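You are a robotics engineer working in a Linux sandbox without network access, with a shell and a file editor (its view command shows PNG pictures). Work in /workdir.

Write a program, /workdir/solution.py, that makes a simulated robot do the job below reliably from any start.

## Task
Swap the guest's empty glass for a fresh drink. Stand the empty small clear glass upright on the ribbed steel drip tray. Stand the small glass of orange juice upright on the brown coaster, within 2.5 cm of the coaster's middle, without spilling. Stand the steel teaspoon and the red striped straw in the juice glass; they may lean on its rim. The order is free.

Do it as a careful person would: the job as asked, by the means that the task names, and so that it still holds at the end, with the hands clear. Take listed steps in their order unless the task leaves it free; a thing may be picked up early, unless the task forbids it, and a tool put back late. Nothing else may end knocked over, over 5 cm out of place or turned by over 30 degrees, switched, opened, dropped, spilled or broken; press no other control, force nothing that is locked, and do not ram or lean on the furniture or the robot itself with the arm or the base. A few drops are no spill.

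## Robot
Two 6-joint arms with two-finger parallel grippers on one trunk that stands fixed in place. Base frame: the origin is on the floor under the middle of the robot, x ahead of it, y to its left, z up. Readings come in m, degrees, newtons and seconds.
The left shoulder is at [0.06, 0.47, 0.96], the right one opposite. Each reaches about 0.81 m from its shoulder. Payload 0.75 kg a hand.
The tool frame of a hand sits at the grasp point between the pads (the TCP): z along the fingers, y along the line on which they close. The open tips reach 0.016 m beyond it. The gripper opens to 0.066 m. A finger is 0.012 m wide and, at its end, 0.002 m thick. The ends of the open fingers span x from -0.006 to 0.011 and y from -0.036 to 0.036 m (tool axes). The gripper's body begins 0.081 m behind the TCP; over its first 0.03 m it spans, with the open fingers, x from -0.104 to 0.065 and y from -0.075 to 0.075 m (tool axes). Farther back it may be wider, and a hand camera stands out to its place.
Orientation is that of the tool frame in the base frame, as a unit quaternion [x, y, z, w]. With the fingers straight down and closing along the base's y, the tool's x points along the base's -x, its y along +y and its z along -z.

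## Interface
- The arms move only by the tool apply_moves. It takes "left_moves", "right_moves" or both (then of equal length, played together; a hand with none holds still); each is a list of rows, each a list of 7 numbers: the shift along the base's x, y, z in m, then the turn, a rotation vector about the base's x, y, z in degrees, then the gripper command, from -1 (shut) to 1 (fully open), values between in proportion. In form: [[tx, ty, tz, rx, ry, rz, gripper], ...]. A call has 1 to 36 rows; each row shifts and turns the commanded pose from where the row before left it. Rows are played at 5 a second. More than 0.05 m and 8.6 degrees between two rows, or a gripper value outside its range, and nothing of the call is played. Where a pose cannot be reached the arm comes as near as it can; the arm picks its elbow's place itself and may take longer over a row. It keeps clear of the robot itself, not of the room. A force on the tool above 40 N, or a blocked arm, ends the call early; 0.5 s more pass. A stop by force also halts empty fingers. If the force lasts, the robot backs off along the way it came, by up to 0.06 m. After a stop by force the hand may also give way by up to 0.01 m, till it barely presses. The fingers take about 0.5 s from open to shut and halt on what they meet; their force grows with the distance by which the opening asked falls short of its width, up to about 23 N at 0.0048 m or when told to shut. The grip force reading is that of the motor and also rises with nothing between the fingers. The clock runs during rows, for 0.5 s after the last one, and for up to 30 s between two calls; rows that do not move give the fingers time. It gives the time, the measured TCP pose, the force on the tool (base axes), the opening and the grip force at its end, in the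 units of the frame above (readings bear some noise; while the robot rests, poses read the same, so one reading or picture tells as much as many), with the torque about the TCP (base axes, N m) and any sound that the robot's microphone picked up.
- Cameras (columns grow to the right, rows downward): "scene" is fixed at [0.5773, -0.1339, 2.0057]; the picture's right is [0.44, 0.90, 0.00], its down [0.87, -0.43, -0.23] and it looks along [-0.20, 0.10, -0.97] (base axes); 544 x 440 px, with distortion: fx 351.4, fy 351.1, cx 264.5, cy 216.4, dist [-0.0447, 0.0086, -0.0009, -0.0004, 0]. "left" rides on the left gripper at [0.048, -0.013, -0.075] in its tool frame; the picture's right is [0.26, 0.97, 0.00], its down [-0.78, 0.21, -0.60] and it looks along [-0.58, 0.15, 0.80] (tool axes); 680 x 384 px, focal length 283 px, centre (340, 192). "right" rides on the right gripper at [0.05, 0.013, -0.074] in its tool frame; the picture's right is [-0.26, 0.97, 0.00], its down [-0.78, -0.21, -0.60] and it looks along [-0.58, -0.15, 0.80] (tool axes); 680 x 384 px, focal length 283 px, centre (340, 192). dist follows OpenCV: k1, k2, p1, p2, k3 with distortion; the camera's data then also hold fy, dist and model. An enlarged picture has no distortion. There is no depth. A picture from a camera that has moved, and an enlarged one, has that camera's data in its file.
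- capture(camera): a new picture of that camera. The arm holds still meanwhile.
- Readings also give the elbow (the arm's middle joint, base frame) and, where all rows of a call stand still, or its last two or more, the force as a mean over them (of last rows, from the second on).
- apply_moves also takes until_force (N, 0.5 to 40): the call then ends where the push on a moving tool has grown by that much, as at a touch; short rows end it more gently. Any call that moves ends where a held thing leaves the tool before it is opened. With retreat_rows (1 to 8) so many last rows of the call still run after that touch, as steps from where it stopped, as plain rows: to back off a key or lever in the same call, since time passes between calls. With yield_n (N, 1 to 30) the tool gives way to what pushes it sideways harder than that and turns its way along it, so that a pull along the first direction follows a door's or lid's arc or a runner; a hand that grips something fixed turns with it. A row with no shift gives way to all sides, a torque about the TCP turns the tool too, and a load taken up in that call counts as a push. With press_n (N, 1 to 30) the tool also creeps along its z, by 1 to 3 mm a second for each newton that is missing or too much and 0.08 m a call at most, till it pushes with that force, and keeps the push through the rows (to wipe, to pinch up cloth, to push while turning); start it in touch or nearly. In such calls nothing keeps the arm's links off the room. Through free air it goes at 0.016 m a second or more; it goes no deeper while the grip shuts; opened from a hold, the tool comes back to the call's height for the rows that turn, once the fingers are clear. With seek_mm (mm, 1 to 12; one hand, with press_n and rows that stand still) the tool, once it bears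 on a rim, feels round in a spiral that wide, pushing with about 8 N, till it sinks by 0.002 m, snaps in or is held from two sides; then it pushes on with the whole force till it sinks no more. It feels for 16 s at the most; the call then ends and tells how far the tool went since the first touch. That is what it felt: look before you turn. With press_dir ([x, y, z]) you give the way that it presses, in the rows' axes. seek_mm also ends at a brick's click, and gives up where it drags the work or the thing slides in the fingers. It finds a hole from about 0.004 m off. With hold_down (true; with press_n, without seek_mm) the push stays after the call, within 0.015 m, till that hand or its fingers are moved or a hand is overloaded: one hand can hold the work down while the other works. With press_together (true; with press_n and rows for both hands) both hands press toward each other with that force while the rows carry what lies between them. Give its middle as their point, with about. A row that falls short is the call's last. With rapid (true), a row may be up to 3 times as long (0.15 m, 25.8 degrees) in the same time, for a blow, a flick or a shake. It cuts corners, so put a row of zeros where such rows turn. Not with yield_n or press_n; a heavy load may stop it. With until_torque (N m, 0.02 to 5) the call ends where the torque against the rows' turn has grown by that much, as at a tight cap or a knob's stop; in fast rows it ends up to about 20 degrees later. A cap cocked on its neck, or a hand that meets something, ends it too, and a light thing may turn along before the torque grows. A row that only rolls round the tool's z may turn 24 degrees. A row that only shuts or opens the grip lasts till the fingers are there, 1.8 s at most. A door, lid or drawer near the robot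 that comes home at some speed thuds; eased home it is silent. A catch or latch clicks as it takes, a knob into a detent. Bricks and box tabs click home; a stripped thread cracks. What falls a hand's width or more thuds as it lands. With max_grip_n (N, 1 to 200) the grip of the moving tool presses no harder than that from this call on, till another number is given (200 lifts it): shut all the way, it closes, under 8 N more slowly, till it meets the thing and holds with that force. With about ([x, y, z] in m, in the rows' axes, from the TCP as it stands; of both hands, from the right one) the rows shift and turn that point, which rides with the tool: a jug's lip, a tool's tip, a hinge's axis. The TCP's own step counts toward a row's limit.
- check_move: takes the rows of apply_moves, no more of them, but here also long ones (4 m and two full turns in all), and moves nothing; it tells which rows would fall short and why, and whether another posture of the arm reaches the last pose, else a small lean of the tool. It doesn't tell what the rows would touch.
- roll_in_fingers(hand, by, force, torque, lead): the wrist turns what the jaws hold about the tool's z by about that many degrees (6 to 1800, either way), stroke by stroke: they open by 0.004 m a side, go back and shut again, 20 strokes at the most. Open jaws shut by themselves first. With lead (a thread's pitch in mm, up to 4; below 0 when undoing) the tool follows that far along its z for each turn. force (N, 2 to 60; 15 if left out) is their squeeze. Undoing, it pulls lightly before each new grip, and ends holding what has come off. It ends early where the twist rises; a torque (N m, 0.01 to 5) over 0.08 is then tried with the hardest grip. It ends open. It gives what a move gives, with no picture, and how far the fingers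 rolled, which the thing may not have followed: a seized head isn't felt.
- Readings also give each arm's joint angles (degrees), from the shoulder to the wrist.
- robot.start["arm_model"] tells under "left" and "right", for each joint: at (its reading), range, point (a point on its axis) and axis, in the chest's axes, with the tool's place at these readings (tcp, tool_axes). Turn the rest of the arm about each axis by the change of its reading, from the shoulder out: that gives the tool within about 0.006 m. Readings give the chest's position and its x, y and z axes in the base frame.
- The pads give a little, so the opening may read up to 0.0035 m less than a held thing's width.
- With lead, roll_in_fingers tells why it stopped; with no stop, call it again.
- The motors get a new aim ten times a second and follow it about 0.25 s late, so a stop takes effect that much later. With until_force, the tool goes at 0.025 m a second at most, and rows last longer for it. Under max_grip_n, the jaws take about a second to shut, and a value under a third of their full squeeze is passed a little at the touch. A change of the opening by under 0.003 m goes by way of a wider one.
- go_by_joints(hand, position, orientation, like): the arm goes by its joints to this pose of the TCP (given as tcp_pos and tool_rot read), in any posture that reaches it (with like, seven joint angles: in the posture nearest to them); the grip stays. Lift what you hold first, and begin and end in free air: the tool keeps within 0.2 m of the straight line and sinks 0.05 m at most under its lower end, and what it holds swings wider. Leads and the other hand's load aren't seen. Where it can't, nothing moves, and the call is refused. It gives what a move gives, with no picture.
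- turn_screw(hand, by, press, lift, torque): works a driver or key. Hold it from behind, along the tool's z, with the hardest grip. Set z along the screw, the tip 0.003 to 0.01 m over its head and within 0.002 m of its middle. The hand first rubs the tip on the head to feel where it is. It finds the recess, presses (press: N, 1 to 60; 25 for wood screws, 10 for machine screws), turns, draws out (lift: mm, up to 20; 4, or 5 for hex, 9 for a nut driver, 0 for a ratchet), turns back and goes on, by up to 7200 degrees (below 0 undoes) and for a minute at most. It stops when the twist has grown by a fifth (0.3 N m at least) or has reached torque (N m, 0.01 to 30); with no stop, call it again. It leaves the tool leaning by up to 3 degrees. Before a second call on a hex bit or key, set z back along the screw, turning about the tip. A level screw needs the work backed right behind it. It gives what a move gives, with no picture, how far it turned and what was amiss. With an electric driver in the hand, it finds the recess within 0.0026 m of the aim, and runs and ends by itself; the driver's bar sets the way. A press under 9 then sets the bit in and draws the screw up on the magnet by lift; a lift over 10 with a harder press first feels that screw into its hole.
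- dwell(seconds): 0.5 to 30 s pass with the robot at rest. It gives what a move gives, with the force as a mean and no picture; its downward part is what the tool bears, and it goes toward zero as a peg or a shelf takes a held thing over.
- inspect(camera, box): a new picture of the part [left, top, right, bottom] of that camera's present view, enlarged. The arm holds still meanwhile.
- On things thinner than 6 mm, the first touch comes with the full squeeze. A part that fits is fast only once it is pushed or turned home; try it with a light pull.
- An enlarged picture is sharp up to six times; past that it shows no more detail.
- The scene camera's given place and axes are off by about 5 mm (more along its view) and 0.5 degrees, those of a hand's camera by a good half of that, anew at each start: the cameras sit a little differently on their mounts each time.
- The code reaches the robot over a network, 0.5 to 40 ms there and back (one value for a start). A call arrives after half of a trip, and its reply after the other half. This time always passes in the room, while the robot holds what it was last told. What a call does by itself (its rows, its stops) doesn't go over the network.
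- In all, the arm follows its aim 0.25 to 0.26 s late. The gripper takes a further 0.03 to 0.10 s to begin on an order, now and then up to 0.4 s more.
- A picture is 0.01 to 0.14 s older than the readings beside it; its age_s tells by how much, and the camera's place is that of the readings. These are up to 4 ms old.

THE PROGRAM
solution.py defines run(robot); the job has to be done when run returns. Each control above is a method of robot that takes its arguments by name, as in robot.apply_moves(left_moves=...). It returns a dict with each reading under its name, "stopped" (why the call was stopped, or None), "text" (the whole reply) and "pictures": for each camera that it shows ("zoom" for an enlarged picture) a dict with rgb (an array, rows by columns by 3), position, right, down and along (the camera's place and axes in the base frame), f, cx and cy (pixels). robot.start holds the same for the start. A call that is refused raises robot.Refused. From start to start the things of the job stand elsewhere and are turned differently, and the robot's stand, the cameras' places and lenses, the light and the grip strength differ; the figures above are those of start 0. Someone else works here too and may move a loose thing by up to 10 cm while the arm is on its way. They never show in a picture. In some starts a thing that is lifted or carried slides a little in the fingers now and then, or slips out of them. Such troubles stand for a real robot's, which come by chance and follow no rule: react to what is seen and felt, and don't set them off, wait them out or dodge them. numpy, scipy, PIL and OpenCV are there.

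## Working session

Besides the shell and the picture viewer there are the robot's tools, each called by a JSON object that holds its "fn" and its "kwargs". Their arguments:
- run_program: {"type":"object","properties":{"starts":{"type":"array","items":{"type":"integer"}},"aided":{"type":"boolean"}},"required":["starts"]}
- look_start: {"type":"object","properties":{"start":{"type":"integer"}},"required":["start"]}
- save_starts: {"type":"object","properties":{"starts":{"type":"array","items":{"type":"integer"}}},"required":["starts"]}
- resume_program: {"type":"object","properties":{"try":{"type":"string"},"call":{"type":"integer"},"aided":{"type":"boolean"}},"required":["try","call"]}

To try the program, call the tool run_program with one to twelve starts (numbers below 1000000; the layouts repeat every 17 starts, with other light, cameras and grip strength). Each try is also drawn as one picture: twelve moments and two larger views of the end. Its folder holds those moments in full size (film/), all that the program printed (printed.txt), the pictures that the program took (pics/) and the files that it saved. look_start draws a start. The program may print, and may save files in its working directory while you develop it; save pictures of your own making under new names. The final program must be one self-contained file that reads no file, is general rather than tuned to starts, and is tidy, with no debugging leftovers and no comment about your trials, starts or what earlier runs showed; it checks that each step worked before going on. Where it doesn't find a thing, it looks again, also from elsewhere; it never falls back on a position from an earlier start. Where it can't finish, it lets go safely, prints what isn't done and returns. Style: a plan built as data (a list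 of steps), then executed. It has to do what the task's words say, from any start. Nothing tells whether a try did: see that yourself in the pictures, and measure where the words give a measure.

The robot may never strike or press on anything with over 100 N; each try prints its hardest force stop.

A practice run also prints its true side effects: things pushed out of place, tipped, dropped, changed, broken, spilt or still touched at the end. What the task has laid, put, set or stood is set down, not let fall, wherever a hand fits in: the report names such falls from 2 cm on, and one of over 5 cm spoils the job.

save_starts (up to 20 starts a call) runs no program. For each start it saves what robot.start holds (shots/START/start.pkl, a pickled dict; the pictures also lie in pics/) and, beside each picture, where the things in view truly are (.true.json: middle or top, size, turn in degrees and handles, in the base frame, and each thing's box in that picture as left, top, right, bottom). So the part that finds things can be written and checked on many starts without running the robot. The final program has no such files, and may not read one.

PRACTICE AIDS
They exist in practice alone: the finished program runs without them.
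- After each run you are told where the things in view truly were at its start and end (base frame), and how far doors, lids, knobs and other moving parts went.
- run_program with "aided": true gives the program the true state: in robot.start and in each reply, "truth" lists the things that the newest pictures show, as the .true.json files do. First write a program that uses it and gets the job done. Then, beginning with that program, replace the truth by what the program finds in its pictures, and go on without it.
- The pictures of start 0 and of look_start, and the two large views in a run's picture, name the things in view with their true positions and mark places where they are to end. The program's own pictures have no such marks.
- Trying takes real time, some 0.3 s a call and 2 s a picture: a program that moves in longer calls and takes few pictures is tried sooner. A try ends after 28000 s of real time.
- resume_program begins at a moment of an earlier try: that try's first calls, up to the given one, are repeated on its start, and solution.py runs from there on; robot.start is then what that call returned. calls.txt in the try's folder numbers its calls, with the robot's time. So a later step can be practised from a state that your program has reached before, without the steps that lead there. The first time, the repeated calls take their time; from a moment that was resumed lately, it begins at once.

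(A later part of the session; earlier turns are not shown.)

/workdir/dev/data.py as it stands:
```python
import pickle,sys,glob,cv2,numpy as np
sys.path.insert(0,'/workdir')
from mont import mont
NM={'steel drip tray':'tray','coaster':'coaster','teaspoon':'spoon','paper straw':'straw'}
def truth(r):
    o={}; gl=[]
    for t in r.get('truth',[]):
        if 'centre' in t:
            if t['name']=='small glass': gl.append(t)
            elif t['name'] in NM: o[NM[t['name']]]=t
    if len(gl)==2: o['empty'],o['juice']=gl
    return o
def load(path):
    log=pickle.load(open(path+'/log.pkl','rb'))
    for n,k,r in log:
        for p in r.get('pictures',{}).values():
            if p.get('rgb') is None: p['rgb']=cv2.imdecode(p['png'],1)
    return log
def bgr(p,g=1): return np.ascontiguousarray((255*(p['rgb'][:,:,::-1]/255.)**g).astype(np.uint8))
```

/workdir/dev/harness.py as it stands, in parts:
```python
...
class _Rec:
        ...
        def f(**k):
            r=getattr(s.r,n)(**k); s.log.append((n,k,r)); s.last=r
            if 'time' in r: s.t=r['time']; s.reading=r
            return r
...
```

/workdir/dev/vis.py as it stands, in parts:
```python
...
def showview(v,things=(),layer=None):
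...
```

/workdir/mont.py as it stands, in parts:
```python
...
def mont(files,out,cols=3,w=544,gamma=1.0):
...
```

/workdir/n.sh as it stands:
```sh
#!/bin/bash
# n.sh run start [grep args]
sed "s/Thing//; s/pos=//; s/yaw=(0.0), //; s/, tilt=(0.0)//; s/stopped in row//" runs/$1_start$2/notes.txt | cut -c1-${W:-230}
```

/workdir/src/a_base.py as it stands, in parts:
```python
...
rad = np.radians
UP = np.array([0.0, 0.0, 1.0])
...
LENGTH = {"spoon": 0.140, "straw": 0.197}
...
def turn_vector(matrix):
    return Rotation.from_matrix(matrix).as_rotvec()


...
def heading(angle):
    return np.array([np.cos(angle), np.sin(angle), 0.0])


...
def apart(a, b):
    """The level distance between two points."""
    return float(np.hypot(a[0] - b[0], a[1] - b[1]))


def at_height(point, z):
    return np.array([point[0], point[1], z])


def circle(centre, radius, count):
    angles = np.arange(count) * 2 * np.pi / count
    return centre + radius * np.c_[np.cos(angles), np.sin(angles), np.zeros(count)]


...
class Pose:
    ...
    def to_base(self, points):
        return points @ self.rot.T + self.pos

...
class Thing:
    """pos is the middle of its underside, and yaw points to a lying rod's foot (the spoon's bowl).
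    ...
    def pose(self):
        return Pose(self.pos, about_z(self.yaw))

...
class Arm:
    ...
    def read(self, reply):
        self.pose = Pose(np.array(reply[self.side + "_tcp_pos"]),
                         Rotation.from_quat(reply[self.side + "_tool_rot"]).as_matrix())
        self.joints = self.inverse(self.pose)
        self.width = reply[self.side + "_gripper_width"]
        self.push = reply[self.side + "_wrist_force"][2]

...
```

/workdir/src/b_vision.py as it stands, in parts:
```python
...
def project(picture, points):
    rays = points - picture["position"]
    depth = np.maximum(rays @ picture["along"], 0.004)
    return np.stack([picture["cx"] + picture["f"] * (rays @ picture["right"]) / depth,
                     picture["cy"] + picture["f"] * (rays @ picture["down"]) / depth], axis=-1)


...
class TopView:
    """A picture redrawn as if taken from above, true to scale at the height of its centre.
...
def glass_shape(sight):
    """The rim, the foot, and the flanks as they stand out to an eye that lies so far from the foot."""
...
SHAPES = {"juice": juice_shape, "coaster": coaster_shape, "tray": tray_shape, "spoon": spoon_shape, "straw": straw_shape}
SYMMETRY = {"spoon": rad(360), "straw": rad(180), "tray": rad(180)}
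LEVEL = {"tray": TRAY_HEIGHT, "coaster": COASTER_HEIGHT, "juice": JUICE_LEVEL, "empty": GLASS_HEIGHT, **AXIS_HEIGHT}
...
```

```bash
cd /workdir && for s in 33 41 42 39; do echo == $s; W=250 ./n.sh 009 $s | grep -B5 -A2 "arm stopped" | sed 's/the commanded pose is now the measured one//; s/(the readings are from after the stop)//'; done
```

```text
== 33
[91 108s c10] hand ('spoon', ([ 0.528, -0.076,  0.9  ]), yaw=(0.034), score=0.522, tilt=(0.034)) tcp [0.443, -0.085, 0.967] miss [-4, -4, 12] w 65.8 | true [0.528, -0.073, 0.907] yaw 1.0 tilt 0 z [0.9, 0.914]
[93 109s c10] hand ('spoon', ([ 0.532, -0.076,  0.9  ]), yaw=(0.034), score=0.537, tilt=(0.034)) tcp [0.456, -0.08, 0.958] miss [-1, -2, 3] w 65.8 | true [0.528, -0.073, 0.907] yaw 1.0 tilt 0 z [0.9, 0.914]
[99 114s c10] touched nominal z 0.916 tcp [0.501, -0.077, 0.919] miss [0, 1, 0] w 30.1 | true [0.528, -0.073, 0.907] yaw 1.0 tilt 0 z [0.9, 0.914]
[100 115s c10] shut tcp [0.501, -0.077, 0.919] miss [0, 1, 0] w 6.4 | true [0.528, -0.074, 0.907] yaw 1.0 tilt 0 z [0.9, 0.915]
[101 117s c10] lifted tcp [0.501, -0.076, 0.941] miss [1, 2, -6] w 6.4 | true [0.527, -0.072, 0.929] yaw 1.0 tilt 1 z [0.921, 0.938] | mine [0.532, -0.075, 0.93] yaw 2 el 1 footz 0.928
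[102 119s c10] TROUBLE the right arm stopped:  10 (right hand): the held thing left the tool;  | true [0.468, -0.043, 0.908] yaw 5.0 tilt 176 z [0.897, 0.919]
[106 126s c11] look WEAK ('spoon', ([ 0.454, -0.048,  0.9  ]), yaw=(0.034), score=0.835) | true [0.468, -0.043, 0.908] yaw 5.0 tilt 176 z [0.897, 0.919]
[106 126s c17] direct 3.5 relayed 3.6 ('spoon', ([4.800e-01, 3.330e-16, 9.000e-01]), score=0.0)
== 41
[101 119s c9] rod spoon right flip False pitch -25 roll 0 from 0.095
[103 128s c9] hand ('spoon', ([ 0.559, -0.216,  0.9  ]), yaw=(-2.111), score=0.644, tilt=(-0.034)) tcp [0.567, -0.204, 0.954] miss [-3, -3, -2] w 65.9 | true [0.56, -0.218, 0.907] yaw -123.0 tilt 0 z [0.9, 0.914]
[110 134s c9] touched nominal z 0.917 tcp [0.57, -0.2, 0.916] miss [1, 0, 2] w 29.7 | true [0.56, -0.218, 0.907] yaw -123.0 tilt 0 z [0.9, 0.914]
[111 135s c9] shut tcp [0.57, -0.199, 0.917] miss [1, 1, 2] w 6.6 | true [0.56, -0.218, 0.907] yaw -124.0 tilt 0 z [0.9, 0.915]
[112 136s c9] lifted tcp [0.571, -0.198, 0.942] miss [2, 1, -5] w 7.9 | true [0.563, -0.213, 0.914] yaw -124.0 tilt 8 z [0.897, 0.931] | mine [0.561, -0.215, 0.932] yaw -121 el -1 footz 0.932
[113 138s c9] TROUBLE the right arm stopped:  4 (right hand): the held thing left the tool;  | true [0.563, -0.212, 0.907] yaw -124.0 tilt 5 z [0.899, 0.915]
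[117 144s c9] look ('spoon', ([ 0.561, -0.224,  0.9  ]), yaw=(-2.181), score=1.607) | true [0.563, -0.212, 0.907] yaw -124.0 tilt 5 z [0.899, 0.915]
[117 144s c13] direct inf relayed 1.6 ('spoon', ([ 0.48, -0.21,  0.9 ]), yaw=(-0.785), score=0.0)
== 42
[89 100s c10] rod spoon right flip False pitch -25 roll -7 from 0.077
[91 113s c10] hand ('spoon', ([ 0.577, -0.196,  0.9  ]), yaw=(2.513), score=0.491) tcp [0.58, -0.213, 0.942] miss [-3, 0, -15] w 65.6 | true [0.573, -0.197, 0.907] yaw 140.0 tilt 0 z [0.9, 0.914]
[99 120s c10] touched nominal z 0.917 tcp [0.578, -0.2, 0.92] miss [0, 0, 0] w 29.8 | true [0.573, -0.197, 0.907] yaw 140.0 tilt 0 z [0.9, 0.914]
[100 121s c10] shut tcp [0.578, -0.2, 0.92] miss [0, 0, 0] w 5.7 | true [0.572, -0.198, 0.907] yaw 142.0 tilt 0 z [0.9, 0.915]
[101 122s c10] lifted tcp [0.578, -0.199, 0.945] miss [1, -1, -2] w 5.7 | true [0.573, -0.197, 0.933] yaw 142.0 tilt 0 z [0.925, 0.94] | mine [0.577, -0.196, 0.934] yaw 144 el -0 footz 0.934
[102 124s c10] TROUBLE the right arm stopped:  9 (right hand): the held thing left the tool;  | true [0.608, -0.236, 0.908] yaw 155.0 tilt 176 z [0.897, 0.919]
[106 131s c10] look WEAK ('spoon', ([ 0.608, -0.235,  0.9  ]), yaw=(2.740), score=1.034) | true [0.608, -0.236, 0.908] yaw 155.0 tilt 176 z [0.897, 0.919]
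[106 131s c15] direct inf relayed 2.1 ('spoon', ([ 0.48 , -0.245,  0.9  ]), yaw=(-0.785), score=0.0)
== 39
[130 181s c11] rehearsal ('juice', ([ 0.479, -0.014,  0.902]), score=0.542) tcp [0.501, -0.077, 1.162] miss [-1, 1, -1] w 65.9 | true [0.47, -0.012, 0.949] yaw 43.0 tilt 0 z [0.906, 0.991]
[130 181s c11] rod straw right flip False pitch 20 roll 0 from 0.160
[132 187s c11] hand ('straw', ([ 0.595, -0.358,  0.9  ]), yaw=(0.052), score=0.796) tcp [0.501, -0.364, 0.968] miss [-6, -5, 10] w 65.9 | true [0.594, -0.365, 0.903] yaw -2.0 tilt 0 z [0.9, 0.906]
[139 193s c11] touched nominal z 0.917 tcp [0.528, -0.362, 0.92] miss [0, 0, 0] w 30.0 | true [0.594, -0.365, 0.903] yaw -2.0 tilt 0 z [0.9, 0.906]
[140 194s c11] shut tcp [0.529, -0.361, 0.922] miss [0, 1, 2] w 4.1 | true [0.594, -0.371, 0.903] yaw -5.0 tilt 85 z [0.9, 0.906]
[141 195s c11] TROUBLE the right arm stopped:  2 (right hand): the force on the tool passed its limit at 40 N ;  | true [0.595, -0.36, 0.903] yaw -5.0 tilt 110 z [0.899, 
[145 200s c11] look ('straw', ([ 0.603, -0.352,  0.9  ]), yaw=(-0.104), score=1.371) | true [0.595, -0.36, 0.903] yaw -5.0 tilt 113 z [0.899, 0.907]
[146 200s c11] lean ('spoon', ([ 0.476, -0.008,  0.906]), yaw=(0.191), standing=True, score=0.978) | true [0.486, -0.012, 0.971] yaw -171.0 tilt 56 z [0.908, 1.033]
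```

```bash
cd /workdir && cat > /tmp/t8.py <<'E'
exec(open('dev/vis.py').read())
def true_ends(t,name):
    c=np.array(t['centre']); lo,hi=t['foot_top_z']; L=LENGTH[name]
    return c,lo,hi
ims=[]; E=[]
for d in sorted(glob.glob('runs/009_start*')):
    log=load(d); reh={}
    for i,(n,k,r) in enumerate(log):
        g=k.get('_tag',{})
        if g.get('kind')=='rehearsal': reh[g['name']]=g
        if g.get('kind')=='entry':
            name=g['name']; tr=truth(r); t=tr[name]; pose=Pose(*g['pose']); mine=pose.to_base(g['held']); L=LENGTH[name]
            c=np.array(t['centre']); u=heading(rad(t['yaw']))
            if u@(mine[0]-mine[1])<0: u=-u
            dz=(t['foot_top_z'][1]-t['foot_top_z'][0])-(.003 if name=='straw' else .001)
            el=np.arcsin(min(1,dz/L)); foot=c+L/2*(np.cos(el)*u-np.sin(el)*UP)
            if 'juice' not in tr: print('no juice'); continue
            G=np.array(tr['juice']['centre']); err=(foot-G)[:2]
            aim=Pose(*g['aim']).to_base(g['held'])[0]; miss=(mine[0]-aim)[:2]
            R=reh[name]; corr=(R['seen']['pos']-(g['glass']+g['offset']))[:2]
            rp=Pose(*R['pose']); dr=np.degrees(np.linalg.norm(turn_vector(rp.rot@pose.rot.T)))
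            print(d[-2:],name,g['side'][0],'err',(err*1e3).round(),'miss',(miss*1e3).round(),'noOffset',((err-g['offset'][:2])*1e3).round(),f'reh s{R["seen"]["score"]:.2f} dr{dr:.0f}',((err+corr)*1e3).round(),f'footz {1e3*(t["foot_top_z"][0]-mine[0][2]):.0f} rise {1e3*(R["seen"]["pos"][2]-.906):.0f} el {np.degrees(el):.0f}')
            E.append([np.linalg.norm(err),np.linalg.norm(err-g['offset'][:2]),np.linalg.norm(err+corr)])
            p=r['pictures']['zoom']; im=bgr(p,.55)
            for q,col in((foot,(0,255,0)),(G+.042*UP,(255,255,0))): cv2.circle(im,tuple(int(x) for x in project(p,q+g['glass']*[1,1,0]-G*[1,1,0])),4,col,1)
            ims.append(im)
print(np.sqrt((np.array(E)**2).mean(0)),np.max(E,0))
mont(ims,'/tmp/m.png',6,320)
E
python3 /tmp/t8.py
```

```text
32 spoon r err [ 2. 10.] miss [ 0. -1.] noOffset [2. 7.] reh s0.80 dr8 [3. 4.] footz -5 rise -8 el 83
32 straw r err [5. 2.] miss [0. 0.] noOffset [4. 0.] reh s0.72 dr0 [-2.  1.] footz 5 rise 0 el 60
33 spoon r err [-37.  -7.] miss [-1.  0.] noOffset [-31.  -8.] reh s0.62 dr69 [-22. -11.] footz -29 rise 8 el 90
33 straw r err [ 2. 10.] miss [ 1. -0.] noOffset [-3.  2.] reh s0.57 dr1 [ 3. -1.] footz -2 rise 4 el 64
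34 spoon l err [ 5. -5.] miss [-0. -0.] noOffset [  0. -10.] reh s0.87 dr8 [ 11. -13.] footz -10 rise -8 el 78
34 straw r err [-10.  16.] miss [ 1. -0.] noOffset [-14.   5.] reh s0.52 dr1 [-15. -16.] footz -8 rise 4 el 65
35 spoon l err [  1. -15.] miss [1. 1.] noOffset [ -2. -26.] reh s0.77 dr1 [ -9. -24.] footz -13 rise -4 el 83
35 straw r err [-7.  8.] miss [ 1. -0.] noOffset [-5.  5.] reh s0.64 dr1 [-24. -17.] footz 4 rise -4 el 64
36 spoon l err [ 3. 13.] miss [1. 0.] noOffset [-3. 18.] reh s0.81 dr120 [14. 27.] footz -3 rise 0 el 83
36 straw l err [-3.  4.] miss [ 1. -0.] noOffset [-12.  -4.] reh s0.56 dr0 [ 1. -5.] footz -9 rise 8 el 61
37 spoon l err [  6. -13.] miss [ 0. -1.] noOffset [  3. -18.] reh s0.82 dr1 [  8. -13.] footz -3 rise -8 el 78
37 straw l err [  1. -17.] miss [-1. -1.] noOffset [  7. -23.] reh s0.83 dr1 [17. -5.] footz -12 rise 4 el 65
38 spoon r err [-21.  12.] miss [-0. -0.] noOffset [-6. -1.] reh s0.58 dr46 [-23. -24.] footz 4 rise -8 el 90
38 straw r err [9. 9.] miss [ 1. -1.] noOffset [22.  3.] reh s0.40 dr9 [-1. -3.] footz 6 rise 0 el 61
39 spoon r err [22. -1.] miss [-0.  1.] noOffset [25.  7.] reh s0.72 dr1 [ 14. -10.] footz 2 rise -8 el 76
39 straw r err [-6. 12.] miss [1. 1.] noOffset [ 3. 12.] reh s0.55 dr1 [1. 3.] footz -1 rise -4 el 56
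41 spoon r err [-0.  6.] miss [-1. -1.] noOffset [-6. -5.] reh s0.67 dr0 [2. 6.] footz 1 rise 4 el 75
41 straw r err [11.  8.] miss [ 0. -2.] noOffset [ -2. -10.] reh s0.71 dr76 [-9.  2.] footz 9 rise 4 el 60
42 spoon r err [5. 5.] miss [0. 0.] noOffset [5. 1.] reh s0.72 dr67 [19. -1.] footz -6 rise -8 el 78
42 straw r err [-8.  3.] miss [1. 0.] noOffset [-10.   2.] reh s0.67 dr0 [0. 2.] footz 1 rise 0 el 59
45 spoon l err [11.  3.] miss [ 1. -1.] noOffset [14. 18.] reh s0.53 dr23 [11. 38.] footz -3 rise -4 el 80
45 straw l err [-5.  3.] miss [ 1. -0.] noOffset [3. 7.] reh s0.63 dr1 [7. 7.] footz -7 rise 4 el 63
[0.01511339 0.01624888 0.01915544] [0.03765634 0.03201562 0.03986736]
```

View /tmp/m.png

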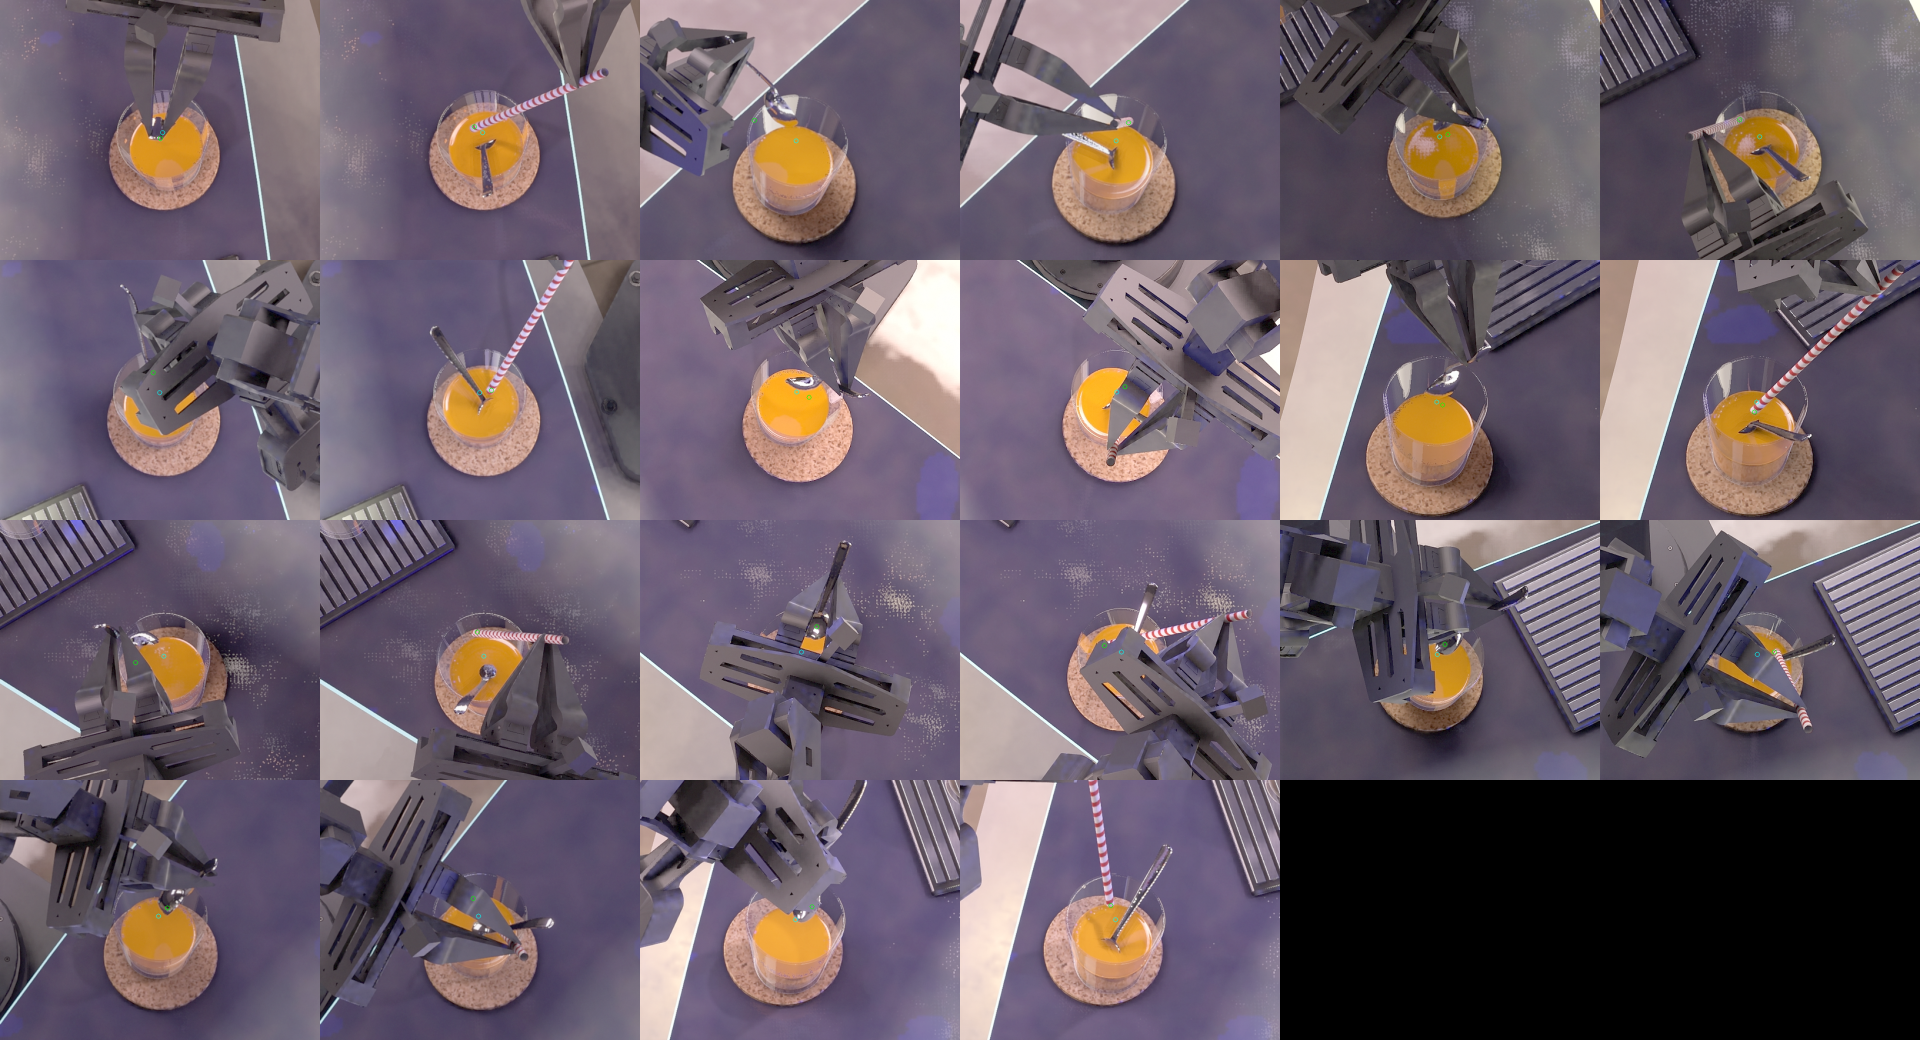

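```bash
cd /workdir && cat > dev/mkset.py <<'E'
exec(open('dev/vis.py').read())
S=dict(close=[],tile=[],rod=[],glass=[],lean=[],entry=[])
for d in sorted(sum([glob.glob(f'runs/{r}_start*') for r in sys.argv[1:]],[])):
    log=load(d); last={}
    for i,(n,k,r) in enumerate(log):
        tr=truth(r); last={**last,**tr}
        g=k.get('_tag')
        if not g: continue
        p=dict(r['pictures']['zoom']); p['rgb']=None
        kind=g['kind'].rstrip('2')
        if kind in S: S[kind].append(dict(g,run=d[5:],i=i,pic=p,truth=dict(last),arm=k.get('_arm')))
pickle.dump(S,open('/tmp/set.pkl','wb')); print({k:len(v) for k,v in S.items()})
E
python3 dev/mkset.py 009; cat >> dev/vis.py <<'E'
def dataset(kind):
    S=pickle.load(open('/tmp/set.pkl','rb'))[kind]
    for s in S: s['pic']['rgb']=cv2.imdecode(s['pic']['png'],1)
    return S
def tthing(s,n):
    t=s['truth'][n]; z=t['foot_top_z'][0]
    return Thing(n,at_height(t['centre'],.9 if n in LENGTH or z<.903 else z),rad(t['yaw'])*(n in SYMMETRY))
E
cat > /tmp/t9.py <<'E'
exec(open('dev/vis.py').read())
S=dataset('close'); ims=[]
for s in S:
    n=s['thing']['name']; f=s['found']
    if (n=='spoon' and f['score']<1.25) or (n=='empty' and apart(s['thing']['pos'],s['truth']['empty']['centre'])<.01 and (f['score']<1.25 or apart(f['pos'],s['thing']['pos'])>.02)):
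        v=TopView(s['pic'],s['thing']['pos']+LEVEL[n]*UP,.09,.0005); t=Thing(**f)
        im=showview(v,[(t,SHAPES[n]() if n in SHAPES else glass_shape(v.eye-t.pos),(0,255,0))]); cv2.putText(im,f"{s['run'][-2:]} {f['score']:.2f}",(5,20),0,.6,(255,255,255)); ims.append(im)
mont(ims,'/tmp/m.png',5,361)
E
python3 /tmp/t9.py
```

```text
{'close': 151, 'tile': 158, 'rod': 64, 'glass': 61, 'lean': 37, 'entry': 22}
```

View /tmp/m.png

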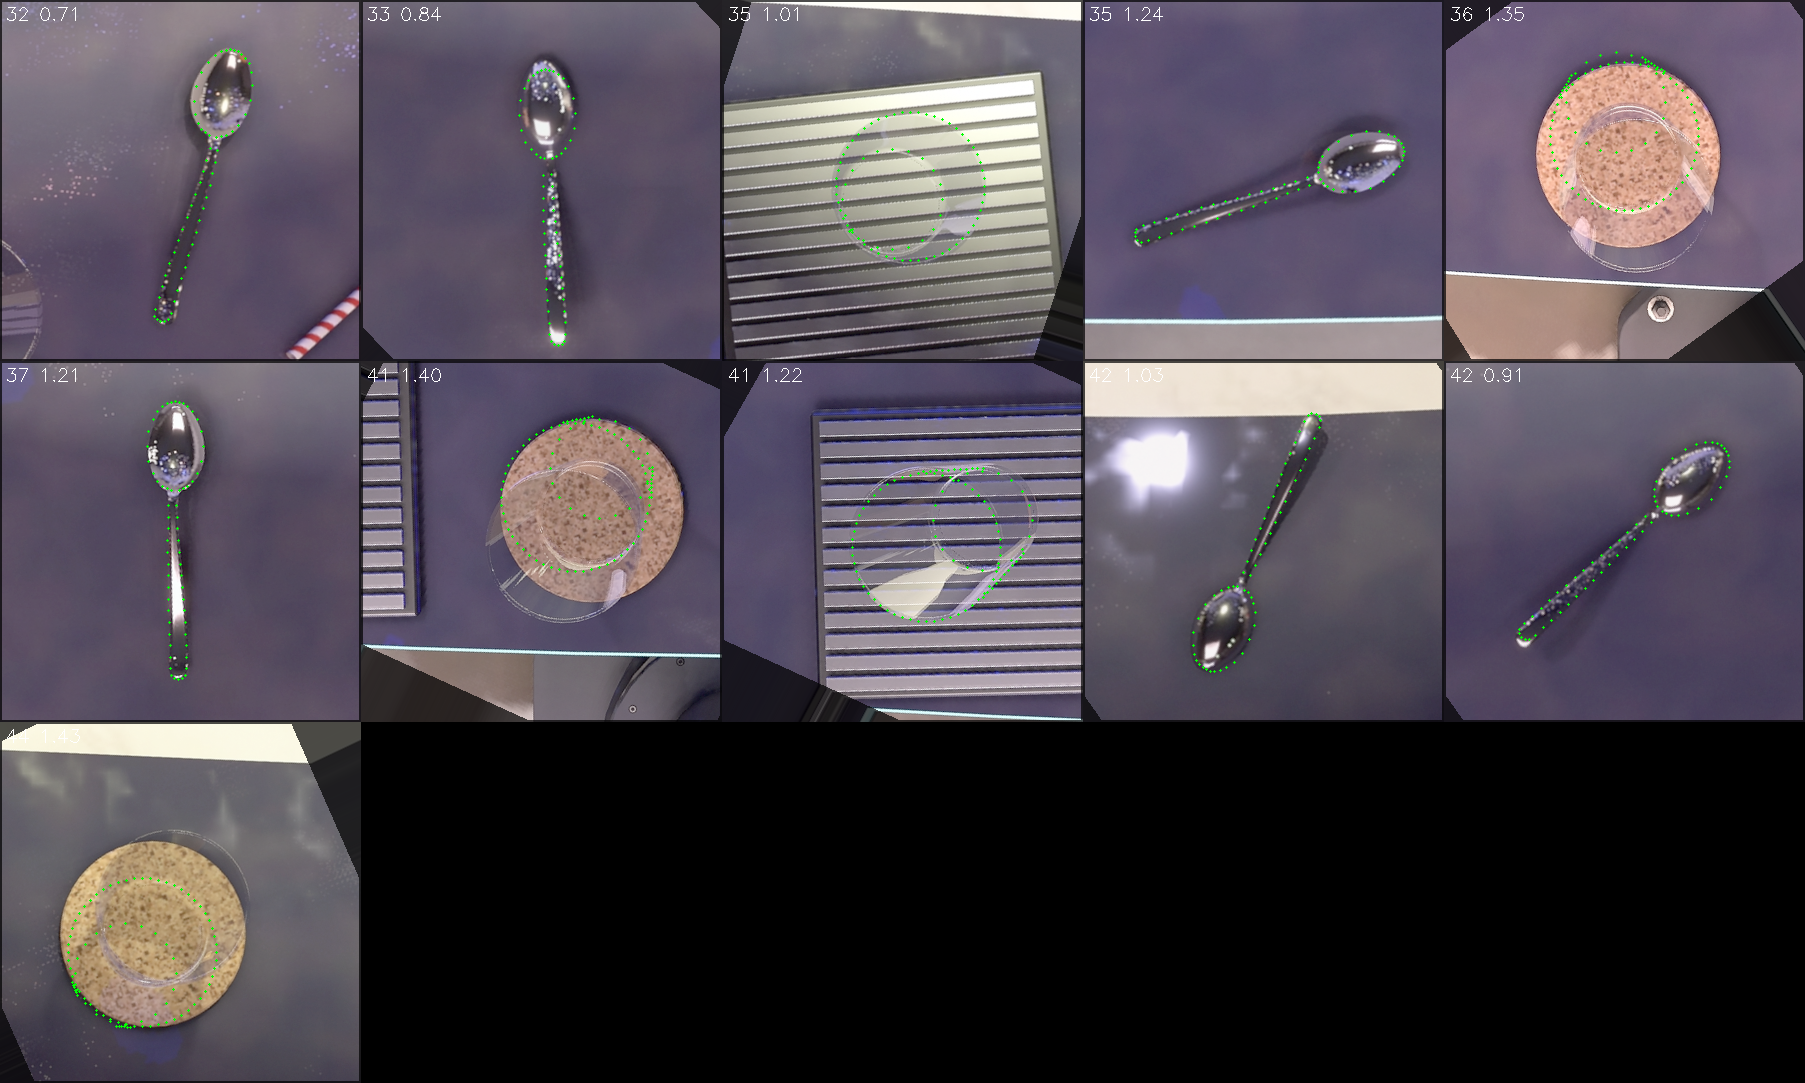

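```bash
cd /workdir; wc -l src/*.py dev/*.py; cat src/a_base.py
```

```text
  339 src/a_base.py
  264 src/b_vision.py
  203 src/c_plan.py
  362 src/d_job.py
   62 dev/collect.py
   19 dev/data.py
   29 dev/e1.py
   26 dev/e2.py
   14 dev/exp_eval.py
   46 dev/exp_spoon.py
   41 dev/harness.py
   16 dev/jerr.py
   27 dev/jfit.py
   66 dev/lib0.py
   12 dev/mkset.py
   28 dev/ov.py
   29 dev/plantest.py
   23 dev/plantest2.py
   51 dev/truth_eyes.py
   36 dev/vis.py
 1693 total
"""Swap a guest's empty glass for a glass of juice with a teaspoon and a straw in it.

The scene camera finds the things; the hand camera lines the fingers up with them.
The glasses are wider than the gripper opens, so they are pinched by the rim and
carried just above the counter. Spoon and straw are picked up near their upper end
and set into the glass already leaning. Every step is checked and, if need be, redone.
"""
from contextlib import suppress
from dataclasses import dataclass, replace
from itertools import product

import cv2
import numpy as np
from scipy.spatial import Delaunay
from scipy.spatial.transform import Rotation

rad = np.radians
UP = np.array([0.0, 0.0, 1.0])

# The counter and the things on it (m).
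COUNTER = 0.900
GLASS_HEIGHT, GLASS_FLOOR = 0.085, 0.008
RIM_RADIUS, FOOT_RADIUS, WALL_SLOPE = 0.038, 0.028, rad(7)
JUICE_LEVEL, JUICE_RADIUS = 0.045, 0.031
COASTER_RADIUS, COASTER_HEIGHT = 0.050, 0.006
TRAY_SIZE, TRAY_HEIGHT = np.array([0.160, 0.190]), 0.011
LENGTH = {"spoon": 0.140, "straw": 0.197}
AXIS_HEIGHT = {"spoon": 0.006, "straw": 0.003}
HEIGHT = {"tray": TRAY_HEIGHT, "coaster": COASTER_HEIGHT}

# The arms: shoulder to elbow, elbow to wrist, wrist to TCP (m).
UPPER_ARM, FOREARM, HAND = np.array([0.0595, 0.0, 0.3]), 0.3, 0.2
WRIST_REACH = 0.590
JOINT_LOW = rad([-110, -60, 0, -120, 20, -168])
JOINT_HIGH = rad([110, 66, 150, 120, 120, 168])
JOINT_LAG = rad([0.15, 0.92, 0.45, 0.10, 0.20, 0.05])
FULL_OPENING, FINGERTIP, THINNEST_HOLD = 0.066, 0.016, 0.0006
HAND_CAMERA = np.array([0.05, 0.0, -0.074])


class Trouble(Exception):
    """An attempt at a step has failed."""


# ---------------------------------------------------------------- geometry

def turn(vector):
    return Rotation.from_rotvec(vector).as_matrix()


def turn_vector(matrix):
    return Rotation.from_matrix(matrix).as_rotvec()


def about_y(angle):
    c, s = np.cos(angle), np.sin(angle)
    return np.array([[c, 0.0, s], [0.0, 1.0, 0.0], [-s, 0.0, c]])


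def about_z(angle):
    c, s = np.cos(angle), np.sin(angle)
    return np.array([[c, -s, 0.0], [s, c, 0.0], [0.0, 0.0, 1.0]])


def heading(angle):
    return np.array([np.cos(angle), np.sin(angle), 0.0])


def angle_of(vector):
    return float(np.arctan2(vector[1], vector[0]))


def wrap(angle):
    return (angle + np.pi) % (2 * np.pi) - np.pi


def apart(a, b):
    """The level distance between two points."""
    return float(np.hypot(a[0] - b[0], a[1] - b[1]))


def at_height(point, z):
    return np.array([point[0], point[1], z])


def circle(centre, radius, count):
    angles = np.arange(count) * 2 * np.pi / count
    return centre + radius * np.c_[np.cos(angles), np.sin(angles), np.zeros(count)]


def eased(count):
    """Fractions of a way that start and end slowly."""
    t = np.arange(1, count + 1) / count
    return 0.5 * t + 0.25 * (1 - np.cos(np.pi * t))


@dataclass
class Pose:
    pos: np.ndarray
    rot: np.ndarray

    def shifted(self, shift):
        return Pose(self.pos + shift, self.rot)

    def backed(self, distance):
        return self.shifted(-distance * self.rot[:, 2])

    def turned(self, rotation, pivot):
        return Pose(pivot + rotation @ (self.pos - pivot), rotation @ self.rot)

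    def to_base(self, points):
        return points @ self.rot.T + self.pos

    def to_tool(self, points):
        return (points - self.pos) @ self.rot

    def towards(self, other, t):
        step = turn(t * turn_vector(other.rot @ self.rot.T))
        return Pose(self.pos + t * (other.pos - self.pos), step @ self.rot)


@dataclass
class Thing:
    """pos is the middle of its underside, and yaw points to a lying rod's foot (the spoon's bowl).

    A rod that stands in the glass has the glass's pos, and leans towards its yaw.
    """
    name: str
    pos: np.ndarray
    yaw: float = 0.0
    standing: bool = False
    score: float = 0.0
    tilt: float = 0.0

    @property
    def pose(self):
        return Pose(self.pos, about_z(self.yaw))

    def points(self):
        """Points on its outside, for keeping clear of it."""
        if self.standing:
            points = leaning_axis(0.0, LENGTH[self.name], 20)
        elif self.name == "straw":
            points = np.outer(np.linspace(-0.5, 0.5, 25), [LENGTH["straw"], 0, 0]) + 0.006 * UP
        elif self.name == "spoon":
            handle = np.outer(np.linspace(-0.5, 0.5, 18), [LENGTH["spoon"], 0, 0])
            points = np.vstack([handle, circle(np.array([0.047, 0, 0]), 0.015, 10)]) + 0.012 * UP
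        elif self.name == "coaster":
            points = np.vstack([circle(COASTER_HEIGHT * UP, COASTER_RADIUS * k, 24) for k in (0.5, 1)])
        elif self.name == "tray":
            points = np.array(list(product(*np.linspace(-TRAY_SIZE / 2, TRAY_SIZE / 2, 11).T, [TRAY_HEIGHT])))
        else:
            points = np.vstack([circle(k * GLASS_HEIGHT * UP, FOOT_RADIUS + k * (RIM_RADIUS - FOOT_RADIUS), 20)
                                for k in np.linspace(0, 1, 6)])
        return self.pose.to_base(points)

    def inset(self, point):
        """How far within the edge of this tray or coaster the point lies."""
        if self.name == "tray":
            return float((TRAY_SIZE / 2 - abs(self.pose.to_tool(point)[:2])).min())
        return COASTER_RADIUS - apart(self.pos, point)


def leaning_axis(first, last, count):
    """Points of a rod that rests in a glass and leans on its rim, by their distance from the rod's foot."""
    return np.array([-0.022, 0, GLASS_FLOOR]) + np.outer(np.linspace(first, last, count), about_y(rad(35)) @ UP)


def hand_boxes(opening):
    """The hand as boxes in the tool frame: their low corners and their high corners."""
    boxes = [((-0.104, -0.035, -0.150), (0.0, 0.035, -0.081)),
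             ((-0.035, -0.078, -0.125), (0.035, 0.078, -0.075)),
             ((0.0, -0.030, -0.125), (0.070, 0.030, -0.070)),
             ((-0.040, -0.040, -0.240), (0.040, 0.040, -0.125))]
    stations = [0.0, 0.008, 0.018, 0.030, 0.045, 0.092]
    for near, far in zip(stations, stations[1:]):
        wide, outer = min(0.006 + 0.33 * far, 0.032), opening / 2 + 0.002 + 0.42 * far
        for low, high in ((opening / 2, outer), (-outer, -opening / 2)):
            boxes.append(((-wide, low, FINGERTIP - far), (wide, high, FINGERTIP - near)))
    return np.array(boxes).transpose(1, 0, 2)


def clearance(pose, boxes, points):
    """The least distance from the hand at this pose to any of the points."""
    local = pose.to_tool(points)
    local = local[np.linalg.norm(local + 0.1 * UP, axis=1) < 0.25][:, None]
    if not len(local):
        return 0.1
    outside = np.maximum(np.maximum(boxes[0] - local, local - boxes[1]), 0)
    return min(0.1, float(np.sqrt((outside ** 2).sum(axis=2).min())))


def lowest(pose, boxes):
    """The height of the boxes' lowest corner."""
    return float(pose.pos[2] + np.minimum(boxes[0] * pose.rot[2], boxes[1] * pose.rot[2]).sum(axis=1).min())


def gap(a, b):
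    return float(np.sqrt(((a[:, None] - b) ** 2).sum(axis=2).min())) if len(a) and len(b) else 1.0


# ---------------------------------------------------------------- the arms

class Arm:
    """One arm: its kinematics, and moves that make up for its joints' lag and sag."""

    def __init__(self, robot, side):
        self.robot, self.side = robot, side
        self.shoulder = np.array(robot.start["chest position"]) + robot.start["arm_model"][side]["point"][1]
        self.read(robot.start)
        self.command = self.pose
        self.aim = self.joints
        self.trend = np.zeros(6)
        self.trim_pos, self.trim_rot = np.zeros(3), np.zeros(3)
        self.opening = FULL_OPENING
        self.parked = False

    def read(self, reply):
        self.pose = Pose(np.array(reply[self.side + "_tcp_pos"]),
                         Rotation.from_quat(reply[self.side + "_tool_rot"]).as_matrix())
        self.joints = self.inverse(self.pose)
        self.width = reply[self.side + "_gripper_width"]
        self.push = reply[self.side + "_wrist_force"][2]

    def bearing(self, point):
        return angle_of(point - self.shoulder)

    def forward(self, q):
        upper = about_z(q[0]) @ about_y(q[1])
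        fore = upper @ about_y(q[2])
        rot = fore @ about_z(q[3]) @ about_y(q[4]) @ about_z(q[5])
        return Pose(self.shoulder + upper @ UPPER_ARM + FOREARM * fore[:, 2] + HAND * rot[:, 2], rot)

    def wrist(self, pose):
        return pose.pos - HAND * pose.rot[:, 2] - self.shoulder

    def inverse(self, pose):
        w, upper, offset = self.wrist(pose), np.linalg.norm(UPPER_ARM), np.arctan2(UPPER_ARM[0], UPPER_ARM[2])
        bend = np.arccos(np.clip((w @ w - upper ** 2 - FOREARM ** 2) / (2 * upper * FOREARM), -1, 1))
        lean = (np.arctan2(np.hypot(w[0], w[1]), w[2])
                - np.arctan2(FOREARM * np.sin(bend), upper + FOREARM * np.cos(bend)))
        m = (about_z(angle_of(w)) @ about_y(lean + bend)).T @ pose.rot
        return np.array([angle_of(w), lean - offset, bend + offset, np.arctan2(m[1, 2], m[0, 2]),
                         np.arccos(np.clip(m[2, 2], -1, 1)), np.arctan2(m[2, 1], -m[2, 0])])

    def strain(self, *poses):
        """How near the poses come to the arm's limits: 0 is easy, infinity out of reach."""
        worst = 0.0
        for pose in poses:
            spare = WRIST_REACH - np.linalg.norm(self.wrist(pose))
            if spare < 0:
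                return np.inf
            q = self.inverse(pose)
            room = np.minimum(q - JOINT_LOW, JOINT_HIGH - q).min()
            if room < 0:
                return np.inf
            worst = max(worst, 4 * max(0, 1 - spare / 0.04) ** 2 + max(0, 1 - room / rad(20)) ** 2 + 0.3 * q[3] ** 2)
        return worst

    def raised(self, pose, rise):
        """The pose so much higher, drawn in as far as the arm's length demands."""
        w = self.wrist(pose) + rise * UP
        out, most = np.hypot(w[0], w[1]), np.sqrt(max((WRIST_REACH - 0.005) ** 2 - w[2] ** 2, 0.01))
        return pose.shifted(rise * UP + min(0.0, most - out) * heading(angle_of(w)))

    def follow(self, path, opening=None, rest=0, free=True, **options):
        """Go through joint positions. In free air, what is missed at the end trims later commands."""
        if opening is not None:
            self.opening = opening
        if free and len(path):
            self.aim = self.joints
        commands = [self.command]
        for q in path:
            self.trend = np.clip(self.trend + (q - self.aim) / rad(0.12), -1, 1)
            self.aim = q
            ahead = self.forward(q + JOINT_LAG * self.trend)
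            ahead, last = Pose(ahead.pos + self.trim_pos, turn(self.trim_rot) @ ahead.rot), commands[-1]
            parts = int(max(np.linalg.norm(ahead.pos - last.pos) / 0.048,
                            np.linalg.norm(turn_vector(ahead.rot @ last.rot.T)) / rad(8.4))) + 1
            commands += [last.towards(ahead, (k + 1) / parts) for k in range(parts)]
        commands += [commands[-1]] * rest
        grip = float(np.clip(2 * self.opening / FULL_OPENING - 1, -1, 1))
        rows = [[*map(float, b.pos - a.pos), *map(float, np.degrees(turn_vector(b.rot @ a.rot.T))), grip]
                for a, b in zip(commands, commands[1:])]
        self.parked = False
        for first in range(0, len(rows), 36):
            reply = self.robot.apply_moves(**{self.side + "_moves": rows[first:first + 36]}, **options)
            self.read(reply)
            self.command = commands[min(first + 36, len(rows))]
            if reply["stopped"]:
                self.command, self.aim, self.trend = self.pose, self.joints, np.zeros(6)
                self.trim_pos, self.trim_rot = np.zeros(3), np.zeros(3)
                raise Trouble(f"the {self.side} arm stopped: {reply['stopped']}")
        if free and len(path):
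            wanted = self.forward(self.aim)
            self.trim_pos = np.clip(self.trim_pos + 0.7 * (wanted.pos - self.pose.pos), -0.03, 0.03)
            self.trim_rot = np.clip(self.trim_rot + 0.7 * turn_vector(wanted.rot @ self.pose.rot.T), -0.08, 0.08)

    def line_path(self, start, end, speed=0.12):
        turning = np.linalg.norm(turn_vector(end.rot @ start.rot.T))
        count = int(max(np.linalg.norm(end.pos - start.pos) / (0.2 * speed), turning / rad(40 * speed))) + 1
        return [self.inverse(start.towards(end, t)) for t in eased(count)]

    def swing_path(self, start, end, speed=0.2):
        a, b = self.inverse(start), self.inverse(end)
        count = int(np.linalg.norm((b - a) * [2, 2, 1.4, 1, 1, 1]) / rad(40 * speed)) + 1
        return [a + t * (b - a) for t in eased(count)]

    def line(self, pose, speed=0.12, **options):
        self.follow(self.line_path(self.forward(self.aim), pose, speed), **options)

    def settle(self, tolerance=0.002):
        """Take up what is still missing to the pose last asked for."""
        for _ in range(3):
            if np.linalg.norm(self.forward(self.aim).pos - self.pose.pos) > tolerance:
                self.follow([self.aim], rest=1)

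    def grip(self, opening, **options):
        self.follow([], opening=opening, rest=2, **options)

    def holds(self):
        return self.opening == 0 and self.width > THINNEST_HOLD

    def touch_down(self, pose, above, below, push=-np.inf):
        """Sink from above the pose in small steps till the hand stalls with that push, then take the push off."""
        self.line(pose.shifted(above * UP), speed=0.06)
        self.settle()
        missed = self.pose.pos[2] - self.forward(self.aim).pos[2]
        for height in np.arange(above - 0.004, -below, -0.004):
            self.follow([self.inverse(pose.shifted(height * UP))], free=False)
            behind = self.pose.pos[2] - (pose.pos[2] + height) - missed
            if behind > (0.0045 if self.push > push else 0.014):
                break
        self.aim, self.trend = self.joints, np.zeros(6)
        self.follow([self.aim], free=False)
        for _ in range(2):
            if self.push > 5:
                self.trim_pos = self.trim_pos + 0.003 * UP
                self.follow([self.aim], free=False)
```

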